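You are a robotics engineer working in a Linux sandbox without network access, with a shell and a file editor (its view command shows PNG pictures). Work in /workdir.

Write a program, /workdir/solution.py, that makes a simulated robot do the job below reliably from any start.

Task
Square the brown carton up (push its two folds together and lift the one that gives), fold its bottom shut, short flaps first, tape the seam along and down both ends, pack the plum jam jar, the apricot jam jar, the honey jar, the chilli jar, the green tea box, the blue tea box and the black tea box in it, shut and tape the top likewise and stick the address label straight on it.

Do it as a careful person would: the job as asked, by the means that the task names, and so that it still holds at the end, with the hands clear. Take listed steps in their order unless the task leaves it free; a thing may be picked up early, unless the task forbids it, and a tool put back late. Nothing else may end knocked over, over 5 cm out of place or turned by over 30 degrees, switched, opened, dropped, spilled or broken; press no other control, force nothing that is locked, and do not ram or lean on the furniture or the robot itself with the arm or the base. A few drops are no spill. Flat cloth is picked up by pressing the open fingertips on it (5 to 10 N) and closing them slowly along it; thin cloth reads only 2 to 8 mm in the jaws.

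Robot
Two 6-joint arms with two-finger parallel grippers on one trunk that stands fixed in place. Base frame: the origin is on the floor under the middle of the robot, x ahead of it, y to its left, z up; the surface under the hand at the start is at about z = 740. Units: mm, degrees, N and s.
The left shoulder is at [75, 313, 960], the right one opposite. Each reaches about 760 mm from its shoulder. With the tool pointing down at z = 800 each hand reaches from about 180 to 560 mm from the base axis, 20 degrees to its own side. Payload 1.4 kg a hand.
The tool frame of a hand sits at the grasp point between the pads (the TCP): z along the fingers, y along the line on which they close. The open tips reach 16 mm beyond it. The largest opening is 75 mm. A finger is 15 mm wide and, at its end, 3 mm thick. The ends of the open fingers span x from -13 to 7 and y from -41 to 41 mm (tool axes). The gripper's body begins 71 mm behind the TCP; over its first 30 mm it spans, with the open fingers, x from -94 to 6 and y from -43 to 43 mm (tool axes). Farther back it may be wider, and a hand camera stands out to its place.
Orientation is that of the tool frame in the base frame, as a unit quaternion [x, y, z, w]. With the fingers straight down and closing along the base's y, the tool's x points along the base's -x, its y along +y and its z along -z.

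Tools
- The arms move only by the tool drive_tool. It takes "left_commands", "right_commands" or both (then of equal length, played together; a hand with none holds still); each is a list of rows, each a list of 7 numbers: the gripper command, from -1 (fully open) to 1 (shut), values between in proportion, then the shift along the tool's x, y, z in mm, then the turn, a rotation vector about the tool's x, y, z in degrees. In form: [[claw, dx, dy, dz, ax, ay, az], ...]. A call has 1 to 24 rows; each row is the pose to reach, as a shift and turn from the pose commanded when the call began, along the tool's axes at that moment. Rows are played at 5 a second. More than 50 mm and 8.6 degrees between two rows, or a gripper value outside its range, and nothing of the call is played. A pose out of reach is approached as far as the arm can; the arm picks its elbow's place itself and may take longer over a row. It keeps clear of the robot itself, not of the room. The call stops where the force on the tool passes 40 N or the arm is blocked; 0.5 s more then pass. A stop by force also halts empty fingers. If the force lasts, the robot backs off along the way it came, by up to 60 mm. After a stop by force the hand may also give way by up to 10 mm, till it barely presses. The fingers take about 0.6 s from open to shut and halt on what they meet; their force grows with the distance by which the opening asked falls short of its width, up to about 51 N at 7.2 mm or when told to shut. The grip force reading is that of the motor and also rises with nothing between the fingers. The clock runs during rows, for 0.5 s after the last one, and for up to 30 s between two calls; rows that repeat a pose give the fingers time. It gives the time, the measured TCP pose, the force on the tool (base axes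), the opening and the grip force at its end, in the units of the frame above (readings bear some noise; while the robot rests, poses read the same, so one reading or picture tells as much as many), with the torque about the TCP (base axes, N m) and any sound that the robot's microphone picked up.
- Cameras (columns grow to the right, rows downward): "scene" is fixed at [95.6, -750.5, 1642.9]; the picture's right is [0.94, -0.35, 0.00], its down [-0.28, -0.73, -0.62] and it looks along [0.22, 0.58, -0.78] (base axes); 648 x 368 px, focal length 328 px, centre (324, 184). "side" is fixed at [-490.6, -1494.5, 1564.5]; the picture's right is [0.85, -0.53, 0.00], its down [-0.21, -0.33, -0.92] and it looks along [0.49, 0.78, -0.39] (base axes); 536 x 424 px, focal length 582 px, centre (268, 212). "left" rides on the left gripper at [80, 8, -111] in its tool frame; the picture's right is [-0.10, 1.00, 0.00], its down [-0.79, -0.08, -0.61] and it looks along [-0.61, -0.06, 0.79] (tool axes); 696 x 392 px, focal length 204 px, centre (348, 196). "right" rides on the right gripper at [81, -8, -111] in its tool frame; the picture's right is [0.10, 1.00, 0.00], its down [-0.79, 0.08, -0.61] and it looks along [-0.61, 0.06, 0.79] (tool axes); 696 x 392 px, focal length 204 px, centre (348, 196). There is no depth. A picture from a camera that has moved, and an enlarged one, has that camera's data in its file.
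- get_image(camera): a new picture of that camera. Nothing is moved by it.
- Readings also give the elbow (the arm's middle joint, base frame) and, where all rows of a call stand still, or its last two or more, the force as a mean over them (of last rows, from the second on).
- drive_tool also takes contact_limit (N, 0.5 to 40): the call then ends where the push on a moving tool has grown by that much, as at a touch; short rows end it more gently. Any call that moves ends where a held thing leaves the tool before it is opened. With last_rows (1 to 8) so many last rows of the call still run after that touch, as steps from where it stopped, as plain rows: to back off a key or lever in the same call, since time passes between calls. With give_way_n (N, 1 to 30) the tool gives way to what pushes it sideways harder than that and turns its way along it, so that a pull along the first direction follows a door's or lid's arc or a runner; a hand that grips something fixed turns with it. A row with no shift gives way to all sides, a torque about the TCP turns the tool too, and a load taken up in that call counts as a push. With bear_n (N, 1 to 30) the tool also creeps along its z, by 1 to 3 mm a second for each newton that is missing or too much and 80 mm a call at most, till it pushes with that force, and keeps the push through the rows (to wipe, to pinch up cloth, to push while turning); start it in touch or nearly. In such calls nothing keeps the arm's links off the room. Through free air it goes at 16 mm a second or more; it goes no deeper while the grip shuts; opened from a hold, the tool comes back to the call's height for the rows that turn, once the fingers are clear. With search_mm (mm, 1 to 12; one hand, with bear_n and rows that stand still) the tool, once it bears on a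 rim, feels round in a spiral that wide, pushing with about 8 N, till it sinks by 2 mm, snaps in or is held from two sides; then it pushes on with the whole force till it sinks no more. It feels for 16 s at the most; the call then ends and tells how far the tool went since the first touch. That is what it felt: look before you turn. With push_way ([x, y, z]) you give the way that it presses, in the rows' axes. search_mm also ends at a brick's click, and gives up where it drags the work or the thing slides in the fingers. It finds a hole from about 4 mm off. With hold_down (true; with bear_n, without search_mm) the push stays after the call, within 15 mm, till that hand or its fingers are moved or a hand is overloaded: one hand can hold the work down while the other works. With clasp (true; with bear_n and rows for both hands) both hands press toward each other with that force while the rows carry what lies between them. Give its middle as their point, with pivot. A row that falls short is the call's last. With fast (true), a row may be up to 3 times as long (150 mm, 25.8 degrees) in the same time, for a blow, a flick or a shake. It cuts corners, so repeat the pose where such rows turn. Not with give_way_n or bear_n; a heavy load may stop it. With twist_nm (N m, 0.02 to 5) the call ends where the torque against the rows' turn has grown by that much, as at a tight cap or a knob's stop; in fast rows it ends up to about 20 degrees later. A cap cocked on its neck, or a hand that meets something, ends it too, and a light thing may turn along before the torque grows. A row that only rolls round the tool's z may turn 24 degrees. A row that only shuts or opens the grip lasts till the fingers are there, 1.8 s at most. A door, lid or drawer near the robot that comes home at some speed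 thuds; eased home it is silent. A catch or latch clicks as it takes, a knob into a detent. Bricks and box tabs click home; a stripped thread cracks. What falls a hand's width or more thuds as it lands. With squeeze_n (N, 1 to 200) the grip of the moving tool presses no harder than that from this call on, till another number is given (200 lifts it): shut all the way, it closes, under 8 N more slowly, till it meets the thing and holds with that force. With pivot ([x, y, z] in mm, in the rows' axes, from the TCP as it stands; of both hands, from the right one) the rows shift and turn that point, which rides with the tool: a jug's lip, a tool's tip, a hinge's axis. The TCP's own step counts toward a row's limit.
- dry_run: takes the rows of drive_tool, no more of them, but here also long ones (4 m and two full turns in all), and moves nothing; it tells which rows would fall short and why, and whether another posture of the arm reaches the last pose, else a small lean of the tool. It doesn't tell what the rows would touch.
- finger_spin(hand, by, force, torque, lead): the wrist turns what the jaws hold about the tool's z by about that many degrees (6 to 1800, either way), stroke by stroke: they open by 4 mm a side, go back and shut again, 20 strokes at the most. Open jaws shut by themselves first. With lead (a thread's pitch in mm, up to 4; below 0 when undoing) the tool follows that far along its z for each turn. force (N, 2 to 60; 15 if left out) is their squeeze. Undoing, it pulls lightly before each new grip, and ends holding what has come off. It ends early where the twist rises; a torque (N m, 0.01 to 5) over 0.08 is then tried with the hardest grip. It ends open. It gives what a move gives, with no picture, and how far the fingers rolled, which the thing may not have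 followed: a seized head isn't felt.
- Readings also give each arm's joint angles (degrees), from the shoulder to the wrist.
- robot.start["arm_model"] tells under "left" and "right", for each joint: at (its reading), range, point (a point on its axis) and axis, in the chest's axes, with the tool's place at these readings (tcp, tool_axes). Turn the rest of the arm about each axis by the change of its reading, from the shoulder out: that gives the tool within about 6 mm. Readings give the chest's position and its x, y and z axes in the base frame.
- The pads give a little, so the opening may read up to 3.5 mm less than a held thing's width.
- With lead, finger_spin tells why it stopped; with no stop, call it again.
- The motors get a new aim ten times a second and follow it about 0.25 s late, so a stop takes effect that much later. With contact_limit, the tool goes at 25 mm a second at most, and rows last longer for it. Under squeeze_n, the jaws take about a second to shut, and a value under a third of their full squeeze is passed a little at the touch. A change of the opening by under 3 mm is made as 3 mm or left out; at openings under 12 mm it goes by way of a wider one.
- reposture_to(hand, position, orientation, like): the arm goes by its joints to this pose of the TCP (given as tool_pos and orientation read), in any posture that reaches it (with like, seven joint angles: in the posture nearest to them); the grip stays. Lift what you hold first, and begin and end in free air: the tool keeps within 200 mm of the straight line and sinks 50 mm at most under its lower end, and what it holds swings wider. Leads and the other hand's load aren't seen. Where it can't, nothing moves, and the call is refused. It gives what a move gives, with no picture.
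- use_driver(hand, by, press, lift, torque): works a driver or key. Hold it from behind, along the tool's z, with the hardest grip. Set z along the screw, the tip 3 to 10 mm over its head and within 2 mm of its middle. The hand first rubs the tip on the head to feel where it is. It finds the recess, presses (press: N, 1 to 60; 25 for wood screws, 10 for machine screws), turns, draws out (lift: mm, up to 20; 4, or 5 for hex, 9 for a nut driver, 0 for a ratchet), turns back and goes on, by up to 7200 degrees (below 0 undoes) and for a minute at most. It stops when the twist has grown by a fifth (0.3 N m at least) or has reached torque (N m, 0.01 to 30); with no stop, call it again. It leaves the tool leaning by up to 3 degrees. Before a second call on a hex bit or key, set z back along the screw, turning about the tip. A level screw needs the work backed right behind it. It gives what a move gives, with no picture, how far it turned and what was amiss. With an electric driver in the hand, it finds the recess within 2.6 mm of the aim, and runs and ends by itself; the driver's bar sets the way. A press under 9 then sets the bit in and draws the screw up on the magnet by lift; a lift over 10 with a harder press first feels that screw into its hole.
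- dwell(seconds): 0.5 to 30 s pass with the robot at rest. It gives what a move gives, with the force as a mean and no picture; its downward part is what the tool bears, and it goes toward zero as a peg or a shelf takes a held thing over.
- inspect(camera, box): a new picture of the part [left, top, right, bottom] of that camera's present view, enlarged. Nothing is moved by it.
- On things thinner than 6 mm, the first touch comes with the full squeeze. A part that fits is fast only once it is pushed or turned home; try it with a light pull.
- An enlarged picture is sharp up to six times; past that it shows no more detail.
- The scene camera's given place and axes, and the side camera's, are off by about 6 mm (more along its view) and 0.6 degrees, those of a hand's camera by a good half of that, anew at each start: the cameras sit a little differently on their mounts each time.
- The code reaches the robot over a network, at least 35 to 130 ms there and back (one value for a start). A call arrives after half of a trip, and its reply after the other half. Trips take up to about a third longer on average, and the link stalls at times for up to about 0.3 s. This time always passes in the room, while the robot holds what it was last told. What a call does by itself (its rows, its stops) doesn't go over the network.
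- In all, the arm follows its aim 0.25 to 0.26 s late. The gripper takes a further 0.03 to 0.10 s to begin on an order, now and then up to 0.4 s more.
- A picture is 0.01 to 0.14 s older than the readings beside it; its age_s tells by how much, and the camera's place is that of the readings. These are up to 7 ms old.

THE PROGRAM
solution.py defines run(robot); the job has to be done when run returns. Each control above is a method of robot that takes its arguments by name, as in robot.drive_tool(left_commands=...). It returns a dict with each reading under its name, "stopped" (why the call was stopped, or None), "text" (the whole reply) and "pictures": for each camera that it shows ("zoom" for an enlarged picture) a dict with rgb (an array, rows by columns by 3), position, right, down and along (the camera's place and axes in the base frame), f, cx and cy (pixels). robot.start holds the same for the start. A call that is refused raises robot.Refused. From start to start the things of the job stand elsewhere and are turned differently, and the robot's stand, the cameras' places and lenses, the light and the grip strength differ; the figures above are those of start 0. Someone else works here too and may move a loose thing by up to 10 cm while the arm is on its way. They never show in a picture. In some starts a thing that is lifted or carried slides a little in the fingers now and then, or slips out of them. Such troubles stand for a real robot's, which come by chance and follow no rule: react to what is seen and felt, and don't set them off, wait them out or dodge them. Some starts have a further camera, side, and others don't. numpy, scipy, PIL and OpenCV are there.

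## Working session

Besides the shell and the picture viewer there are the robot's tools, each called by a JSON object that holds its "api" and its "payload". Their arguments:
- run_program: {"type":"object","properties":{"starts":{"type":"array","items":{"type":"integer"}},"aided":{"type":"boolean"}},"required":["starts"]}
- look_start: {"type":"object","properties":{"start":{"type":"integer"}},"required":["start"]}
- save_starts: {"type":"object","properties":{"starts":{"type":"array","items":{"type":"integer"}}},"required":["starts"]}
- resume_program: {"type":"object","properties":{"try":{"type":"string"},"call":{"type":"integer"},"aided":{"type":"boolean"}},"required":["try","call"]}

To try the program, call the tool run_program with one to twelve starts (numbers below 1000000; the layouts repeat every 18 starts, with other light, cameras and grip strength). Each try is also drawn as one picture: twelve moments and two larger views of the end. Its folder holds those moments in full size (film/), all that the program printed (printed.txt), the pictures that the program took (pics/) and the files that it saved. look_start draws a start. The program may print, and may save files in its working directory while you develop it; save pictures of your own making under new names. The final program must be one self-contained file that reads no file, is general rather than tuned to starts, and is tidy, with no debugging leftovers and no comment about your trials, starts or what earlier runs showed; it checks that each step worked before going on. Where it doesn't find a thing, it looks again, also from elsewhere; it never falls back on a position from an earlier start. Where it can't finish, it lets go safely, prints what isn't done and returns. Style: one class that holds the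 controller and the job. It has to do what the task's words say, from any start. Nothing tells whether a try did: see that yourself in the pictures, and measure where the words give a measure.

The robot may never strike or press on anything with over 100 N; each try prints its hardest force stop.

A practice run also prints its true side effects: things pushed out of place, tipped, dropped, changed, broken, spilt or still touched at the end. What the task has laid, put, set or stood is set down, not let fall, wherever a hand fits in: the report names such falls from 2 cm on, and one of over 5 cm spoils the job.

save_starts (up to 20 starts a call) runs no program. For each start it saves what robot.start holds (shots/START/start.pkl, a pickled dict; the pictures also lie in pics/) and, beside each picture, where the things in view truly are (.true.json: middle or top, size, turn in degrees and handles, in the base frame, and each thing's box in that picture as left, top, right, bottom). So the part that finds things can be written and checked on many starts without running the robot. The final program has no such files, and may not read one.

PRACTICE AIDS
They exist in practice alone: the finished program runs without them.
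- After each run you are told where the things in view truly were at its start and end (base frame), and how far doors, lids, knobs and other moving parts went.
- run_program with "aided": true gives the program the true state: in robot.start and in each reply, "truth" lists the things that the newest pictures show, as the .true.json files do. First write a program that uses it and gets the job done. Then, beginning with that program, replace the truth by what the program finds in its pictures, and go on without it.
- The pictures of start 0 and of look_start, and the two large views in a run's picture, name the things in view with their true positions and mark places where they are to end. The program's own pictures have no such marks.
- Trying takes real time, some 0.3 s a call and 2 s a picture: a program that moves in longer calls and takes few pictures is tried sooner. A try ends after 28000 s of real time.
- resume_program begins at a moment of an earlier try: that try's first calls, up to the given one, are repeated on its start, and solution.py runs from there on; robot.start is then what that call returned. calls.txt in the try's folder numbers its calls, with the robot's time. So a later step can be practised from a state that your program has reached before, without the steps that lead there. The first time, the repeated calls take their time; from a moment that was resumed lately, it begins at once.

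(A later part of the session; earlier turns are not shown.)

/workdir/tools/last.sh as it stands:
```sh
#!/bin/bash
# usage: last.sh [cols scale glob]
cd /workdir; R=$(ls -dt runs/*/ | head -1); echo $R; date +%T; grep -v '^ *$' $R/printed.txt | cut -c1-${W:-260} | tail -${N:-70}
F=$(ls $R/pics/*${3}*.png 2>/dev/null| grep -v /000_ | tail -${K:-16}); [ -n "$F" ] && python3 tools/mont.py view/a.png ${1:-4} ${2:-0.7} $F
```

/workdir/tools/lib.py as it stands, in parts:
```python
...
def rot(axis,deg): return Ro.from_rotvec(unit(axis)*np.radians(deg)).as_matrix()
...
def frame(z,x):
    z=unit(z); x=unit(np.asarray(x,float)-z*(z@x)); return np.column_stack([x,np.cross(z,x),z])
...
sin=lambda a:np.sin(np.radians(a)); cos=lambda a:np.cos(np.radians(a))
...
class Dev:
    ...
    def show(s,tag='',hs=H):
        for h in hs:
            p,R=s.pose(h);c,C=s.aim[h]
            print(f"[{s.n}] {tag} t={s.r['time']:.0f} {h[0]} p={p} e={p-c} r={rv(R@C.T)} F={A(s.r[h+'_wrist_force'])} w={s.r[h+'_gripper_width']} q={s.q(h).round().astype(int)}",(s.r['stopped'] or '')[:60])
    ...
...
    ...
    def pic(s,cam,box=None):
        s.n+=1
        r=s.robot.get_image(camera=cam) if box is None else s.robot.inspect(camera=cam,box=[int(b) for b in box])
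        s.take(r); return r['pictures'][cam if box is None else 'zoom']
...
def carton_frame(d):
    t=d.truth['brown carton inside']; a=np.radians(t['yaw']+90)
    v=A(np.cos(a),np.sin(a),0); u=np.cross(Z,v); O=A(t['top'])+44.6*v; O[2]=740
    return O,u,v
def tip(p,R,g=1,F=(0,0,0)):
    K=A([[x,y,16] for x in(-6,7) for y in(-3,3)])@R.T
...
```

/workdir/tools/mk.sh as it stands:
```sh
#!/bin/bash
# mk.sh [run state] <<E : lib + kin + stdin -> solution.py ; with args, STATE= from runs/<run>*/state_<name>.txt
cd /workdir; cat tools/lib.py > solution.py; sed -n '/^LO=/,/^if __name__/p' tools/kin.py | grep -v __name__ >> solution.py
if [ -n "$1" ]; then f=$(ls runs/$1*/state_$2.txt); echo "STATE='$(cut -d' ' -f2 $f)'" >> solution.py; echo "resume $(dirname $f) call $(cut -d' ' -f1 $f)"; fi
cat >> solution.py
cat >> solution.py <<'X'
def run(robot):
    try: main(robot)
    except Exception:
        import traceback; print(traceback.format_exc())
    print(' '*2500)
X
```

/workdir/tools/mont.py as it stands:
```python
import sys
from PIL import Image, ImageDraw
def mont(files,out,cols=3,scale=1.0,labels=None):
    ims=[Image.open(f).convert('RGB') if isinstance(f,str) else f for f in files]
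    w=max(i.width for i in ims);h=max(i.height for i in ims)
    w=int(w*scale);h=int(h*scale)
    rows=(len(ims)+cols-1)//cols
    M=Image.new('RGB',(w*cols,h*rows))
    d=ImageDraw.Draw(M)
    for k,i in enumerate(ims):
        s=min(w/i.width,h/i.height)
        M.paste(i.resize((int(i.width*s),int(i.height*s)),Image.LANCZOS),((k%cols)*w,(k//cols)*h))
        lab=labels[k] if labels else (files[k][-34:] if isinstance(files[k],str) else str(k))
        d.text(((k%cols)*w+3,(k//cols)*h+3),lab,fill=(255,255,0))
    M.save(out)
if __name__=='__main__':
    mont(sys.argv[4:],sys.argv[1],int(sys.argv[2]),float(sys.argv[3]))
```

{"api": "run_program", "payload": {"starts": [15], "aided": true}}

```text
start 15: the program ran to its end; ended at 22 s after 21 calls; force stops 0; side effects: parcel is still touched; parcel right is still touched; parcel tea is still touched; picture: runs/017_start15/film.png
truly, at the start (base frame, mm): brown carton middle [463.0, 70.0, 742.0], turned -90.0 degrees; plum jam jar middle [343.0, 237.0, 771.0], turned -158.0 degrees; brown carton inside top [418.0, 70.0, 828.0], turned -90.0 degrees; apricot jam jar middle [340.0, 377.0, 771.0], turned 73.0 degrees; honey jar middle [478.0, 342.0, 771.0], turned -95.0 degrees; chilli jar middle [429.0, 412.0, 771.0], turned 163.0 degrees; green tea box middle [541.0, 331.0, 774.0], turned 80.0 degrees; blue tea box middle [631.0, 294.0, 774.0], turned 121.0 degrees; black tea box middle [644.0, 83.0, 774.0], turned -38.0 degrees; address label middle [513.0, -455.0, 815.0], turned -90.0 degrees; brown carton back bottom flap middle [369.0, -100.0, 752.0], turned to 0.0 degrees (shut 90.0, open 0.0); brown carton front bottom flap middle [369.0, 70.0, 742.0], turned to 0.0 degrees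 (shut 90.0, open 0.0); brown carton right bottom flap middle [373.0, -135.0, 745.0], turned to -0.0 degrees (shut 90.0, open 0.0); brown carton left bottom flap middle [373.0, 105.0, 749.0], turned to 0.0 degrees (shut 90.0, open 0.0); brown carton back wall middle [463.0, -100.0, 752.0], turned to 178.0 degrees (shut 90.0, open 0.0); brown carton right wall middle [463.0, -135.0, 745.0], turned to 2.0 degrees (shut 90.0, open 0.0)
truly, at the end (base frame, mm): brown carton middle [473.0, 120.0, 749.0], turned -94.0 degrees; plum jam jar middle [347.0, 269.0, 771.0], turned -149.0 degrees; brown carton inside top [429.0, 128.0, 836.0], turned -94.0 degrees; apricot jam jar middle [340.0, 377.0, 771.0], turned 73.0 degrees; honey jar middle [478.0, 342.0, 771.0], turned -95.0 degrees; chilli jar middle [429.0, 412.0, 771.0], turned 163.0 degrees; green tea box middle [546.0, 350.0, 774.0], turned 78.0 degrees; blue tea box middle [631.0, 294.0, 774.0], turned 121.0 degrees; black tea box middle [644.0, 83.0, 774.0], turned -38.0 degrees; address label middle [513.0, -455.0, 815.0], turned -90.0 degrees; brown carton left wall middle [475.0, 156.0, 754.0], turned to 2.1 degrees (shut 90.0, open 0.0); brown carton right wall middle [460.0, -84.0, 765.0], turned to 2.1 degrees (shut 90.0, open 0.0); brown carton right bottom flap middle [370.0, -78.0, 765.0], turned to -0.0 degrees (shut 90.0, open 0.0); brown carton left bottom flap middle [386.0, 162.0, 754.0], turned to -0.3 degrees (shut 90.0, open 0.0); brown carton back wall middle [462.0, -48.0, 770.0], turned to 177.9 degrees (shut 90.0, open 0.0); brown carton back bottom flap middle [368.0, -42.0, 770.0], turned to 0.0 degrees (shut 90.0, open 0.0)
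truly, parts that move: brown carton back bottom flap turns from 90 (shut) to 0 (open) degrees: 0 at the start, 0 to 0 on the way, 0 at the end; brown carton front bottom flap turns from 90 (shut) to 0 (open) degrees: 0 at the start, 0 to 0 on the way, 0 at the end; brown carton right bottom flap turns from 90 (shut) to 0 (open) degrees: -0 at the start, -0 to -0 on the way, -0 at the end; brown carton left bottom flap turns from 90 (shut) to 0 (open) degrees: 0 at the start, -0.3 to 0 on the way, -0.3 at the end; brown carton back wall turns from 90 (shut) to 0 (open) degrees: 178 at the start, 177.9 to 178 on the way, 177.9 at the end; brown carton right wall turns from 90 (shut) to 0 (open) degrees: 2 at the start, 2 to 2.1 on the way, 2.1 at the end; brown carton left wall turns from 90 (shut) to 0 (open) degrees: 2 at the start, 2 to 2.1 on the way, 2.1 at the end; brown carton left top flap turns from 90 (shut) to 0 (open) degrees: 0 at the start, 0 to 0 on the way, 0 at the end
```

```bash
cd /workdir; W=120 K=2 tools/last.sh 2 1
```

```text
runs/017_start15/
09:25:20
[4] go t=7 l p=[446.8 206.9 748.6] e=[ 0.6 -0.2  1.4] r=[-0.1 -0.2  0.2] F=[0.2 0.3 2.1] w=0.0 q=[ -1  47 101  23  55   
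[4] go t=7 r p=[ 429.2 -231.4  756.6] e=[-1.6 -0.1  0.9] r=[ 0.6  0.2 -0.2] F=[-0.5  0.5  1.4] w=0.0 q=[  9  31 123   1 
[5] go t=8 r p=[ 427.9 -211.7  759.8] e=[-2.9  1.6 -1.8] r=[0.4 0.5 0.6] F=[-0.3 -6.4 -1.8] w=0.0 q=[ 12  31 122   3  91
[6] go t=10 r p=[ 425.9 -210.2  776.1] e=[-4.9  3.1 -3.5] r=[0.3 0.6 0.4] F=[-1.  -7.4 -2.3] w=0.0 q=[ 13  28 122   6  9
F 8 178.0    bb=0 bw=178 fb=0 lb=0 lw=2 rb=-0 rw=2 [[464.0, 78.0, 747.0], -91.0, 2]
[8] go t=12 r p=[ 425.3 -205.2  776.8] e=[-5.5  8.  -2.9] r=[1.  0.6 0.5] F=[ 0.1 -9.2 -1.4] w=0.0 q=[ 13  28 122   6  9
F 12 178.0    bb=0 bw=178 fb=0 lb=0 lw=2 rb=-0 rw=2 [[466.0, 82.0, 747.0], -91.0, 2]
[10] go t=14 r p=[ 425.8 -197.   779.3] e=[-5.  16.3 -0.4] r=[2.3 0.6 1.4] F=[ -1.1 -10.5  -1.5] w=0.0 q=[ 14  28 121   
F 16 178.0    bb=0 bw=178 fb=0 lb=0 lw=2 rb=-0 rw=2 [[467.0, 90.0, 747.0], -92.0, 3]
[12] go t=16 r p=[ 426.5 -190.6  781.3] e=[-4.4 22.7  1.6] r=[3.4 0.5 2.1] F=[ -1.1 -13.7  -1.8] w=0.0 q=[ 14  28 121   
F 20 178.0    bb=0 bw=178 fb=0 lb=-0 lw=2 rb=-0 rw=2 [[468.0, 95.0, 748.0], -92.0, 3]
[14] go t=18 r p=[ 425.5 -182.9  782.2] e=[-5.4 30.3  2.5] r=[4.8 0.7 2.6] F=[ -1.2 -15.5  -1.7] w=0.0 q=[ 15  28 121   
F 24 177.9    bb=0 bw=178 fb=0 lb=-0 lw=2 rb=-0 rw=2 [[469.0, 102.0, 748.0], -92.0, 3]
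[16] go t=20 r p=[ 423.2 -173.8  783.5] e=[-7.7 39.5  3.9] r=[6.8 1.2 3.3] F=[ -0.7 -17.6  -1.1] w=0.0 q=[ 15  28 121   
F 28 177.9    bb=0 bw=178 fb=0 lb=-0 lt=0 lw=2 rb=-0 rw=2 [[471.0, 110.0, 749.0], -93.0, 3]
[18] go t=22 r p=[ 421.  -163.3  785.5] e=[-9.8 50.   5.8] r=[9.1 1.5 4.2] F=[ -0.6 -19.5  -1.2] w=0.0 q=[ 16  28 121   
F 32 177.9    bb=0 bw=178 fb=0 lb=-0 lt=0 lw=2 rb=-0 rw=2 [[473.0, 120.0, 749.0], -94.0, 4]
[19]  t=22 l p=[458.5 244.6 749. ] e=[12.2 37.4  1.7] r=[ 5.9 -1.9  3.3] F=[-1.6 13.4 12.2] w=0.0 q=[ -4  45 100  23  61
[19]  t=22 r p=[ 421.  -163.3  785.5] e=[-9.8 50.   5.8] r=[9.1 1.5 4.2] F=[ -0.6 -19.5  -1.2] w=0.0 q=[ 16  28 121   6 
```

View /workdir/view/a.png

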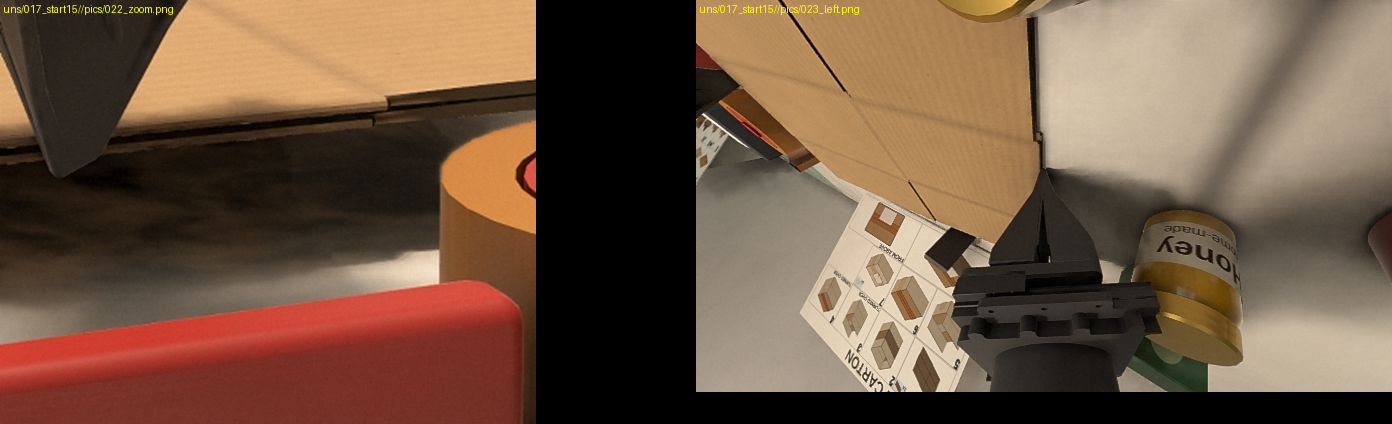

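```bash
cd /workdir
tools/mk.sh <<'E'
def main(robot):
    d=Dev(robot)
    for k,(lL,zL,lR,zR,h) in enumerate([(35,-6,5,3,22),(35,-6,45,5,14),(15,-6,15,3,22),(45,2,20,3,60),(30,2,10,3,150)]):
        d.pic('scene'); O,u,v=carton_frame(d); t=d.truth['brown carton']; print('config',k,t['centre'],t['yaw'])
        P=lambda a,b,c:O+a*u+b*v+c*Z
        RL=rot(v,-lL)@frame(-Z,-v); RR=rot(v,lR)@rot(u,-25*(lR<30))@frame(-Z,-v)
        d.go(left=tip(P(135,-25,60 if k else 150),RL),right=tip(P(-300,-35,60 if k else 150),RR),quiet=True)
        d.go(left=tip(P(128,-25,15),RL),right=tip(P(-300,-35,20),RR),settle=1,quiet=True)
        d.go(left=tip(P(128,-25,zL),RL),right=tip(P(-300,-35,zR),RR),step=5,quiet=True,settle=0)
        d.go(left=tip(P(122,-25,zL),RL,1,-5*u),right=tip(P(-292,-35,zR),RR,1,5*u),step=6,quiet=True)
        g=np.degrees(np.arcsin((h-4)/410)); w=u*cos(g)-Z*sin(g); Q=P(120-410*cos(g),-35,h)
        d.go(left=tip(P(122,-25,zL),RL,1,-7*u),right=tip(Q,RR,1,7*w),step=8,quiet=True)
        for F in(12,16,20,24,28,32,35):
            d.go(left=tip(P(122,-25,zL),RL,1,-F*u),right=tip(Q,RR,1,F*w),step=6,hold=3,quiet=True); d.pic('scene')
            a=d.truth['brown carton back wall']['now']; print((F,round(np.linalg.norm(d.r['right_wrist_force'])),round(180-a,1)),end=' ')
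            if a<176: break
        print(); d.show()
        d.go(left=tip(P(122,-25,zL),RL,1,-5*u),right=tip(P(-290,-35,8),RR,1,5*u),step=10,quiet=True)
        d.go(left=[tip(P(130,-25,5),RL),tip(P(135,-25,60),RL)],right=[tip(P(-300,-35,8),RR),tip(P(-300,-35,60),RR)],quiet=True)
E
```

```text
(no output)
```

{"api": "run_program", "payload": {"starts": [15], "aided": true}}

```text
start 15: the program ran to its end; ended at 113 s after 101 calls; force stops 0; side effects: none; picture: runs/018_start15/film.png
truly, at the start (base frame, mm): brown carton middle [463.0, 70.0, 742.0], turned -90.0 degrees; plum jam jar middle [343.0, 237.0, 771.0], turned -158.0 degrees; brown carton inside top [418.0, 70.0, 828.0], turned -90.0 degrees; apricot jam jar middle [340.0, 377.0, 771.0], turned 73.0 degrees; honey jar middle [478.0, 342.0, 771.0], turned -95.0 degrees; chilli jar middle [429.0, 412.0, 771.0], turned 163.0 degrees; green tea box middle [541.0, 331.0, 774.0], turned 80.0 degrees; blue tea box middle [631.0, 294.0, 774.0], turned 121.0 degrees; black tea box middle [644.0, 83.0, 774.0], turned -38.0 degrees; address label middle [513.0, -455.0, 815.0], turned -90.0 degrees; brown carton back bottom flap middle [369.0, -100.0, 752.0], turned to 0.0 degrees (shut 90.0, open 0.0); brown carton front bottom flap middle [369.0, 70.0, 742.0], turned to 0.0 degrees (shut 90.0, open 0.0); brown carton right bottom flap middle [373.0, -135.0, 745.0], turned to -0.0 degrees (shut 90.0, open 0.0); brown carton left bottom flap middle [373.0, 105.0, 749.0], turned to 0.0 degrees (shut 90.0, open 0.0); brown carton back wall middle [463.0, -100.0, 752.0], turned to 178.0 degrees (shut 90.0, open 0.0); brown carton right wall middle [463.0, -135.0, 745.0],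 turned to 2.0 degrees (shut 90.0, open 0.0)
truly, at the end (base frame, mm): brown carton middle [474.0, 91.0, 742.0], turned -95.0 degrees; plum jam jar middle [343.0, 241.0, 771.0], turned -157.0 degrees; brown carton inside top [429.0, 95.0, 828.0], turned -95.0 degrees; apricot jam jar middle [340.0, 377.0, 771.0], turned 73.0 degrees; honey jar middle [478.0, 342.0, 771.0], turned -95.0 degrees; chilli jar middle [429.0, 412.0, 771.0], turned 163.0 degrees; green tea box middle [541.0, 331.0, 774.0], turned 80.0 degrees; blue tea box middle [631.0, 294.0, 774.0], turned 121.0 degrees; black tea box middle [644.0, 83.0, 774.0], turned -38.0 degrees; address label middle [513.0, -455.0, 815.0], turned -90.0 degrees; brown carton left wall middle [477.0, 126.0, 749.0], turned to 2.0 degrees (shut 90.0, open 0.0); brown carton left bottom flap middle [387.0, 133.0, 749.0], turned to 0.0 degrees (shut 90.0, open 0.0); brown carton right wall middle [456.0, -114.0, 745.0], turned to 2.0 degrees (shut 90.0, open 0.0); brown carton right bottom flap middle [366.0, -106.0, 745.0], turned to -0.0 degrees (shut 90.0, open 0.0); brown carton back wall middle [459.0, -79.0, 752.0], turned to 178.0 degrees (shut 90.0, open 0.0); brown carton left top flap middle [566.0, 118.0, 749.0], turned to 0.0 degrees (shut 90.0, open 0.0)
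truly, parts that move: brown carton back bottom flap turns from 90 (shut) to 0 (open) degrees: 0 at the start, 0 to 0 on the way, 0 at the end; brown carton front bottom flap turns from 90 (shut) to 0 (open) degrees: 0 at the start, 0 to 0.1 on the way, 0.1 at the end; brown carton right bottom flap turns from 90 (shut) to 0 (open) degrees: -0 at the start, -0 to -0 on the way, -0 at the end; brown carton left bottom flap turns from 90 (shut) to 0 (open) degrees: 0 at the start, 0 to 0 on the way, 0 at the end; brown carton back wall turns from 90 (shut) to 0 (open) degrees: 178 at the start, 172.8 to 178 on the way, 178 at the end; brown carton right wall turns from 90 (shut) to 0 (open) degrees: 2 at the start, 2 to 6.6 on the way, 2 at the end; brown carton left wall turns from 90 (shut) to 0 (open) degrees: 2 at the start, 2 to 7.2 on the way, 2 at the end; brown carton left top flap turns from 90 (shut) to 0 (open) degrees: 0 at the start, 0 to 0 on the way, 0 at the end
```

```bash
cd /workdir; W=150 K=0 tools/last.sh 2 1
```

```text
runs/018_start15/
09:30:44
config 0 [463.0, 70.0, 742.0] -90.0
(12, 12, 2.0) (16, 15, 2.0) (20, 18, 2.0) (24, 23, 6.6) 
[15]  t=15 l p=[438.  189.7 754.1] e=[  0.4 -11.5   5.2] r=[-2.1 -0.5 -0.2] F=[ 1.7 23.2 -1. ] w=0.0 q=[ 1 48 97 29 53  5] 
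[15]  t=15 r p=[ 415.  -214.9  776.4] e=[-5.9  5.9 -3.3] r=[1.  1.4 0.8] F=[ -1.4 -23.4  -0.2] w=0.0 q=[ 12  27 124   6  90   9] 
config 1 [462.0, 69.0, 742.0] -90.0
(12, 3, 2.0) (16, 2, 2.0) (20, 1, 2.0) (24, 1, 2.0) (28, 1, 2.0) (32, 1, 2.0) (35, 1, 2.0) 
[38]  t=39 l p=[409.6  87.7 812. ] e=[ -28.  -112.5   63.1] r=[-25.8   6.5  -4.7] F=[ 1.5  0.6 -0.3] w=0.0 q=[10 48 97 29 29 12] 
[38]  t=39 r p=[ 400.1 -129.7  835.4] e=[-27.5 102.5  68. ] r=[24.3  9.3  2. ] F=[-0.8 -0.1  1. ] w=0.0 q=[ 3 53 91 49 21 -7] 
config 2 [461.0, 60.0, 742.0] -89.0
(12, 11, 2.0) (16, 15, 2.0) (20, 18, 7.2) 
[53]  t=57 l p=[443.6 177.6 754. ] e=[ 9.3 -8.9  3.8] r=[-1.4 -1.9 -0. ] F=[ 0.7 19.5  1.8] w=0.0 q=[10 45 96 30 74 15] 
[53]  t=57 r p=[ 417.6 -226.3  777.4] e=[-7.3  6.9 -2.2] r=[1.  1.8 0.8] F=[ -0.6 -18.1  -1.1] w=0.0 q=[  5  27 125   5  77   6] 
config 3 [463.0, 61.0, 742.0] -91.0
(12, 1, 2.0) (16, 1, 2.0) (20, 1, 2.0) (24, 1, 2.0) (28, 1, 2.0) (32, 1, 2.0) (35, 1, 2.0) 
[76]  t=80 l p=[407.9  95.7 818.6] e=[-32.  -99.3  63.2] r=[-23.5   8.5  -4.2] F=[-0.7 -0.3  0.5] w=0.0 q=[ 8 52 95 35 21  6] 
[76]  t=80 r p=[ 365.1 -104.8  864.5] e=[-50.6 124.3  47.1] r=[28.4  7.3 16.4] F=[-1.  -0.3 -0.2] w=0.0 q=[ 12  19 126   8  45  16] 
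config 4 [470.0, 76.0, 742.0] -94.0
(12, 1, 2.0) (16, 1, 2.0) (20, 1, 2.0) (24, 1, 2.0) (28, 1, 2.0) (32, 1, 2.0) (35, 2, 2.0) 
[99]  t=107 l p=[415.8  82.8 820.3] e=[ -37.8 -125.5   63. ] r=[-26.9   9.8  -2.9] F=[1.  0.6 0. ] w=0.0 q=[12 50 89 40 32  9] 
[99]  t=107 r p=[372.4 -54.6 941.1] e=[-36.9 130.6  33.4] r=[27.8  4.4 15.5] F=[-1.7 -0.8  0.6] w=0.0 q=[ 24  10 113  24  63  26] 
```

```bash
cd /workdir; ls; ls tools runs; cat tools/lib.py; cat tools/kin.py; cat tools/mk.sh
```

```text
pics
runs
shots
solution.py
start0
tools
view
runs:
002_start3
003_start3
004_start12
004_start7
005_start9
006_start9
007_start11
007_start13
007_start15
008_start13
008_start15
009_start15
010_start15
011_start15
012_start15
013_start15
013_start9
014_start15
015_start15
016_start15
017_start15
018_start15

tools:
ba.py
ba2.py
ba3.py
ba4.py
ba5.py
fit0.py
fit1.py
fit2.py
fit3.py
kin.py
last.sh
lib.py
lib_old.py
mk.sh
mont.py
rect.py
summ.py
topviews.py
import numpy as np, cv2, pickle
from scipy.spatial.transform import Rotation as Ro
from PIL import Image
np.set_printoptions(precision=1,suppress=True,linewidth=200)
A=lambda *a:np.array(a[0] if len(a)==1 else a,float)
def unit(v): v=np.asarray(v,float); return v/np.linalg.norm(v)
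def rot(axis,deg): return Ro.from_rotvec(unit(axis)*np.radians(deg)).as_matrix()
X,Y,Z=np.eye(3)
def frame(z,x):
    z=unit(z); x=unit(np.asarray(x,float)-z*(z@x)); return np.column_stack([x,np.cross(z,x),z])
DOWN=frame(-Z,-X)
def rv(R): return Ro.from_matrix(R).as_rotvec(degrees=True)
sin=lambda a:np.sin(np.radians(a)); cos=lambda a:np.cos(np.radians(a))
H=('left','right')
CAL={13:{'left':[-0.38,-0.64,0.05,-3.66,-0.95,-1.49,3.36,0.97,-5.03,-0.47,0.03,-0.03,-15.2,1.78,-0.59],'right':[-0.07,-0.15,0.15,-3.8,1.7,-2.02,3.54,-0.14,0.59,0.24,-0.03,-0.04,-15.66,8.89,3.38]},
 15:{'left':[-0.51,0.06,-0.17,3.73,-0.37,-3.85,1.39,-1.07,-3.78,-0.27,-0.42,0.08,13.87,-3.3,-3.58],'right':[-0.42,-0.61,-0.23,-0.89,-0.62,3.6,2.62,3.58,1.07,-0.19,-0.12,-0.05,-5.2,-1.42,-1.23]}}
FR=A(.34,.88,.82,.75,.8,.7); SAG=A(0,.45,.6,.5,-.5,0); DROOP=A(0,0,-.3,-.2,.5,0)
def grav(q):
    q=np.radians(q); t=q[1]+q[2]+q[3]
    a=264*np.sin(q[1]); b=-60*np.cos(q[1]+q[2])+245*np.sin(q[1]+q[2]); c=np.sin(t)*(74+60*np.sin(q[4]))
    return np.array([0,(a*3+b*1.8+c*1.2)/1000,(b*1.8+c*1.2)/1000,c*1.2/200,np.cos(t)*np.cos(q[4]),0])
STIFF=A(80,80,80,11,10.5,10)
def push(h,q,F,at):
    p,R,_=fk(h,q); out=np.zeros(6)
    if not np.any(F): return out
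    for i in range(6):
        p1,R1,_=fk(h,q+np.eye(6)[i]*.01); out[i]=(p1+R1@at-p-R@at)@F/1000/np.radians(.01)
    return np.degrees(out/STIFF)
class Dev:
    def __init__(s,robot,cal=15,state=None):
        s.robot=robot; s.r=robot.start; s.n=0; s.cal={h:A(CAL[cal][h]) if cal else np.zeros(15) for h in H}
        s.cmd={h:s.read(h) for h in H}; s.way={h:np.zeros(6) for h in H}; s.trim={h:np.zeros(6) for h in H}
        s.grip={h:(-1. if s.r[h+'_gripper_width']>70 else 1.) for h in H}
        s.aim={h:s.pose(h) for h in H}; s.F={h:np.zeros(3) for h in H}; s.at={h:A(0,0,16) for h in H}; s.mass={h:(0,np.zeros(3)) for h in H}; s.truth={}; s.cams=dict(robot.start.get('pictures') or {})
        if state: s.__dict__.update(pickle.loads(bytes.fromhex(state)))
        s.take(s.r)
    def mark(s,name):
        open(f'state_{name}.txt','w').write(f'{s.n} '+pickle.dumps({k:getattr(s,k) for k in('cmd','way','trim','grip','aim','n','F','at','mass')}|dict(truth=s.truth,cams={k:{a:b for a,b in c.items() if a!='rgb'}|dict(shape=c['rgb'].shape if 'rgb' in c else c['shape']) for k,c in s.cams.items()})).hex())
    def take(s,r):
        if 'left_tool_pos' in r: s.r=r
        for t in r.get('truth') or []: s.truth[t['name']]=t
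        return r
    def read(s,h): return A(s.r[h+'_tool_pos']),Ro.from_quat(s.r[h+'_orientation']).as_matrix()
    def q(s,h): return ik(h,*s.read(h))[0]
    def true(s,h,q): c=s.cal[h]; p,R,_=fk(h,q+c[:6]+SAG*grav(q)); return p+c[12:],R
    def pose(s,h): return s.true(h,s.q(h))
    def solve(s,h,p,R):
        c=s.cal[h]; q,m=ik(h,p-c[12:],R); q=q-c[:6]
        if m<0: print('!! out of reach',h,p,q.round(),round(m))
        return q-SAG*grav(q)
    def show(s,tag='',hs=H):
        for h in hs:
            p,R=s.pose(h);c,C=s.aim[h]
            print(f"[{s.n}] {tag} t={s.r['time']:.0f} {h[0]} p={p} e={p-c} r={rv(R@C.T)} F={A(s.r[h+'_wrist_force'])} w={s.r[h+'_gripper_width']} q={s.q(h).round().astype(int)}",(s.r['stopped'] or '')[:60])
    def send(s,rows,**kw):
        """rows: hand -> list of (commanded joints, grip)"""
        P={h:[(*s.cmd[h],s.grip[h])]+[(*fk(h,q)[:2],g) for q,g in rows[h]] for h in rows}; out={h:[] for h in P}
        for k in range(1,len(P[next(iter(P))])):
            n=max(1,*[int(np.ceil(max(np.linalg.norm(P[h][k][0]-P[h][k-1][0])/49,np.linalg.norm(rv(P[h][k][1].T@P[h][k-1][1]))/8.4))) for h in P])
            for h in P: out[h]+=[(*mix(P[h][k-1],P[h][k],i/n),P[h][k][2]) for i in range(1,n+1)]
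        N=len(out[next(iter(P))])
        for a in range(0,N,24):
            arg={}
            for h in P:
                p0,R0=s.cmd[h]; arg[h+'_commands']=[[float(g),*map(float,R0.T@(p-p0)),*map(float,rv(R0.T@R))] for p,R,g in out[h][a:a+24]]
            s.n+=1; r=s.take(s.robot.drive_tool(**arg,**kw))
            for h in P:
                p,R,g=out[h][min(a+24,N)-1]; s.grip[h]=g; s.cmd[h]=s.read(h) if r['stopped'] else (p,R)
                if r['stopped']: s.aim[h]=s.pose(h)
            if r['stopped']: s.show('STOP'); raise RuntimeError(r['stopped'])
        return r
    def go(s,left=None,right=None,step=30,turn=6,hold=0,quiet=False,settle=0,keep=False,**kw):
        W={h:([w] if isinstance(w,tuple) else w) for h,w in (('left',left),('right',right)) if w is not None}
        T={h:[] for h in W}; cur={h:(*s.aim[h],s.grip[h],s.F[h]) for h in W}
        for k in range(len(next(iter(W.values())))):
            nxt={h:(cur[h][0] if W[h][k][0] is None else A(W[h][k][0]),cur[h][1] if W[h][k][1] is None else W[h][k][1],W[h][k][2] if len(W[h][k])>2 and W[h][k][2] is not None else cur[h][2],A(W[h][k][3]) if len(W[h][k])>3 else np.zeros(3)) for h in W}
            n=max(1,*[int(np.ceil(max(np.linalg.norm(nxt[h][0]-cur[h][0])/step,np.linalg.norm(rv(cur[h][1].T@nxt[h][1]))/turn,np.linalg.norm(nxt[h][3]-cur[h][3])/2)-1e-6)) for h in W])
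            for h in W: T[h]+=[(*mix(cur[h],nxt[h],i/n),nxt[h][2],cur[h][3]+(nxt[h][3]-cur[h][3])*i/n) for i in range(1,n+1)]
            cur=nxt
        rows={h:[] for h in W}
        for h in W:
            if not keep: s.trim[h]=np.zeros(6)
            last=s.solve(h,*s.aim[h])
            for p,R,g,F in T[h]:
                q=s.solve(h,p,R); dq=q-last; mv=abs(dq)>.08; s.way[h]=np.where(mv,np.sign(dq),s.way[h]); last=np.where(mv,q,last)
                s.F[h]=F; rows[h].append((s.ff(h,q),g))
            rows[h]+=[rows[h][-1]]*hold; s.aim[h]=cur[h][:2]
        r=s.send(rows,**kw)
        if settle and not r['stopped']: s.settle(*W,n=settle)
        if not quiet: s.show('go',list(W))
        return r
    def ff(s,h,q): return q+s.way[h]*FR+DROOP*grav(q)+s.trim[h]+push(h,q,s.F[h],s.at[h])+push(h,q,Z*9.81*s.mass[h][0],s.mass[h][1])
    def settle(s,*hs,n=2,tol=2.5):
        for i in range(n):
            rows={}
            for h in hs:
                p,R=s.pose(h)
                if np.linalg.norm(p-s.aim[h][0])<tol and np.linalg.norm(rv(R.T@s.aim[h][1]))<1: continue
                q=s.solve(h,*s.aim[h]); e=q-s.q(h); mv=abs(e)>A(.15,.25,.25,.3,.3,.5)
                s.way[h]=np.where(mv,np.sign(e),s.way[h]); s.trim[h]=s.trim[h]+e*mv*.8
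                rows[h]=[(s.ff(h,q),s.grip[h])]*2
            if not rows: break
            s.send(rows)
    def pic(s,cam,box=None):
        s.n+=1
        r=s.robot.get_image(camera=cam) if box is None else s.robot.inspect(camera=cam,box=[int(b) for b in box])
        s.take(r); return r['pictures'][cam if box is None else 'zoom']
    def zoom(s,cam,P,size=400):
        c=s.cams[cam]; u=project(c,P); w=size*c['f']/((A(P)-c['position'])@c['along'])/2
        Hh,Ww=(368,648) if cam=='scene' else (424,536)
        return s.pic(cam,[max(0,u[0]-w),max(0,u[1]-w*.7),min(Ww,u[0]+w),min(Hh,u[1]+w*.7)])
    def angles(d):
        t=d.truth.get('brown carton',{})
        print('   ',' '.join(''.join(w[0] for w in n[13:].replace(' flap','').split())+f"={t['now']:.0f}" for n,t in sorted(d.truth.items()) if 'now' in t and 'carton' in n),[t.get(k) for k in('centre','yaw','tilt')])
def mix(a,b,t): return a[0]+(b[0]-a[0])*t, a[1]@Ro.from_rotvec(Ro.from_matrix(a[1].T@b[1]).as_rotvec()*t).as_matrix()
def project(c,P):
    d=np.asarray(P,float)-c['position']; z=d@c['along']
    return np.stack([c['cx']+c['f']*(d@c['right'])/z,c['cy']+c['f']*(d@c['down'])/z],-1)
def carton_frame(d):
    t=d.truth['brown carton inside']; a=np.radians(t['yaw']+90)
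    v=A(np.cos(a),np.sin(a),0); u=np.cross(Z,v); O=A(t['top'])+44.6*v; O[2]=740
    return O,u,v
def tip(p,R,g=1,F=(0,0,0)):
    K=A([[x,y,16] for x in(-6,7) for y in(-3,3)])@R.T
    return (p-16*R[:,2]+Z*(16*R[2,2]-K[:,2].min()),R,g,F)
import numpy as np
from scipy.spatial.transform import Rotation as Ro
LO=np.array([-148,-88,2,-88,2,-118.]);HI=np.array([173,118,175,88,178,118.])
def fk(side,q):
    s=1 if side=='right' else -1
    base=np.array([60,-300.*s,960])
    q=np.radians(q)
    R=Ro.from_rotvec([0,0,s*q[0]]).as_matrix()
    sh=base+R@[20,0,0]
    ry=lambda a:Ro.from_rotvec([0,a,0]).as_matrix()
    R2=R@ry(q[1]); el=sh+R2@[0,0,264]
    R3=R2@ry(q[2]); wr=el+R3@[-60,0,245]
    R4=R3@ry(q[3]); W=wr+R4@[0,0,73.9]
    R5=R4@Ro.from_rotvec([s*(q[4]-np.pi/2),0,0]).as_matrix()
    R6=R5@Ro.from_rotvec([0,0,s*q[5]]).as_matrix()
    return W+R6@[43.9,0,166.3],R6,(sh,el,wr,W)
def ik(side,p,R):
    s=1 if side=='right' else -1
    base=np.array([60,-300.*s,960])
    W=p-R@[43.9,0,166.3]-base
    a=np.arctan2(W[1],W[0]); r=np.hypot(W[0],W[1])-20
    L=Ro.from_rotvec([0,0,-a]).as_matrix()@R
    z=L[:,2]
    b=-np.arcsin(np.clip(z[1],-1,1)); t=np.arctan2(z[0],z[2])%(2*np.pi)
    M=(Ro.from_rotvec([0,t,0])*Ro.from_rotvec([b,0,0])).as_matrix().T@L
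    c=np.arctan2(M[1,0],M[0,0])
    u,v=r-73.9*np.sin(t),W[2]-73.9*np.cos(t)
    d=np.hypot(u,v); l1,l2=264,np.hypot(60,245)
    ce=(d*d-l1*l1-l2*l2)/(2*l1*l2)
    e=np.arccos(np.clip(ce,-1,1))
    q2=np.arctan2(u,v)-np.arctan2(l2*np.sin(e),l1+l2*np.cos(e))
    q3=e+np.arctan2(60,245)
    q=np.degrees([s*a,q2,q3,t-q2-q3,np.pi/2+s*b,s*c])
    m=min((q-LO).min(),(HI-q).min(),(l1+l2-d))
    return q,m
if __name__=='__main__':
    import pickle
    for i in range(0,18,3):
        s=pickle.load(open(f'shots/{i}/start.pkl','rb'))
        for h in('left','right'):
            q=np.delete(s[h+'_joint angles'],2);p,R,_=fk(h,q)
            R0=Ro.from_quat(s[h+'_orientation']).as_matrix()
            print(np.round(p-s[h+'_tool_pos'],1),np.round(Ro.from_matrix(R@R0.T).as_rotvec(degrees=True),1),np.round(ik(h,np.array(s[h+'_tool_pos']),R0)[0]-q,1))
#!/bin/bash
# mk.sh [run state] <<E : lib + kin + stdin -> solution.py ; with args, STATE= from runs/<run>*/state_<name>.txt
cd /workdir; cat tools/lib.py > solution.py; sed -n '/^LO=/,/^if __name__/p' tools/kin.py | grep -v __name__ >> solution.py
if [ -n "$1" ]; then f=$(ls runs/$1*/state_$2.txt); echo "STATE='$(cut -d' ' -f2 $f)'" >> solution.py; echo "resume $(dirname $f) call $(cut -d' ' -f1 $f)"; fi
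cat >> solution.py
cat >> solution.py <<'X'
def run(robot):
    try: main(robot)
    except Exception:
        import traceback; print(traceback.format_exc())
    print(' '*2500)
X
```

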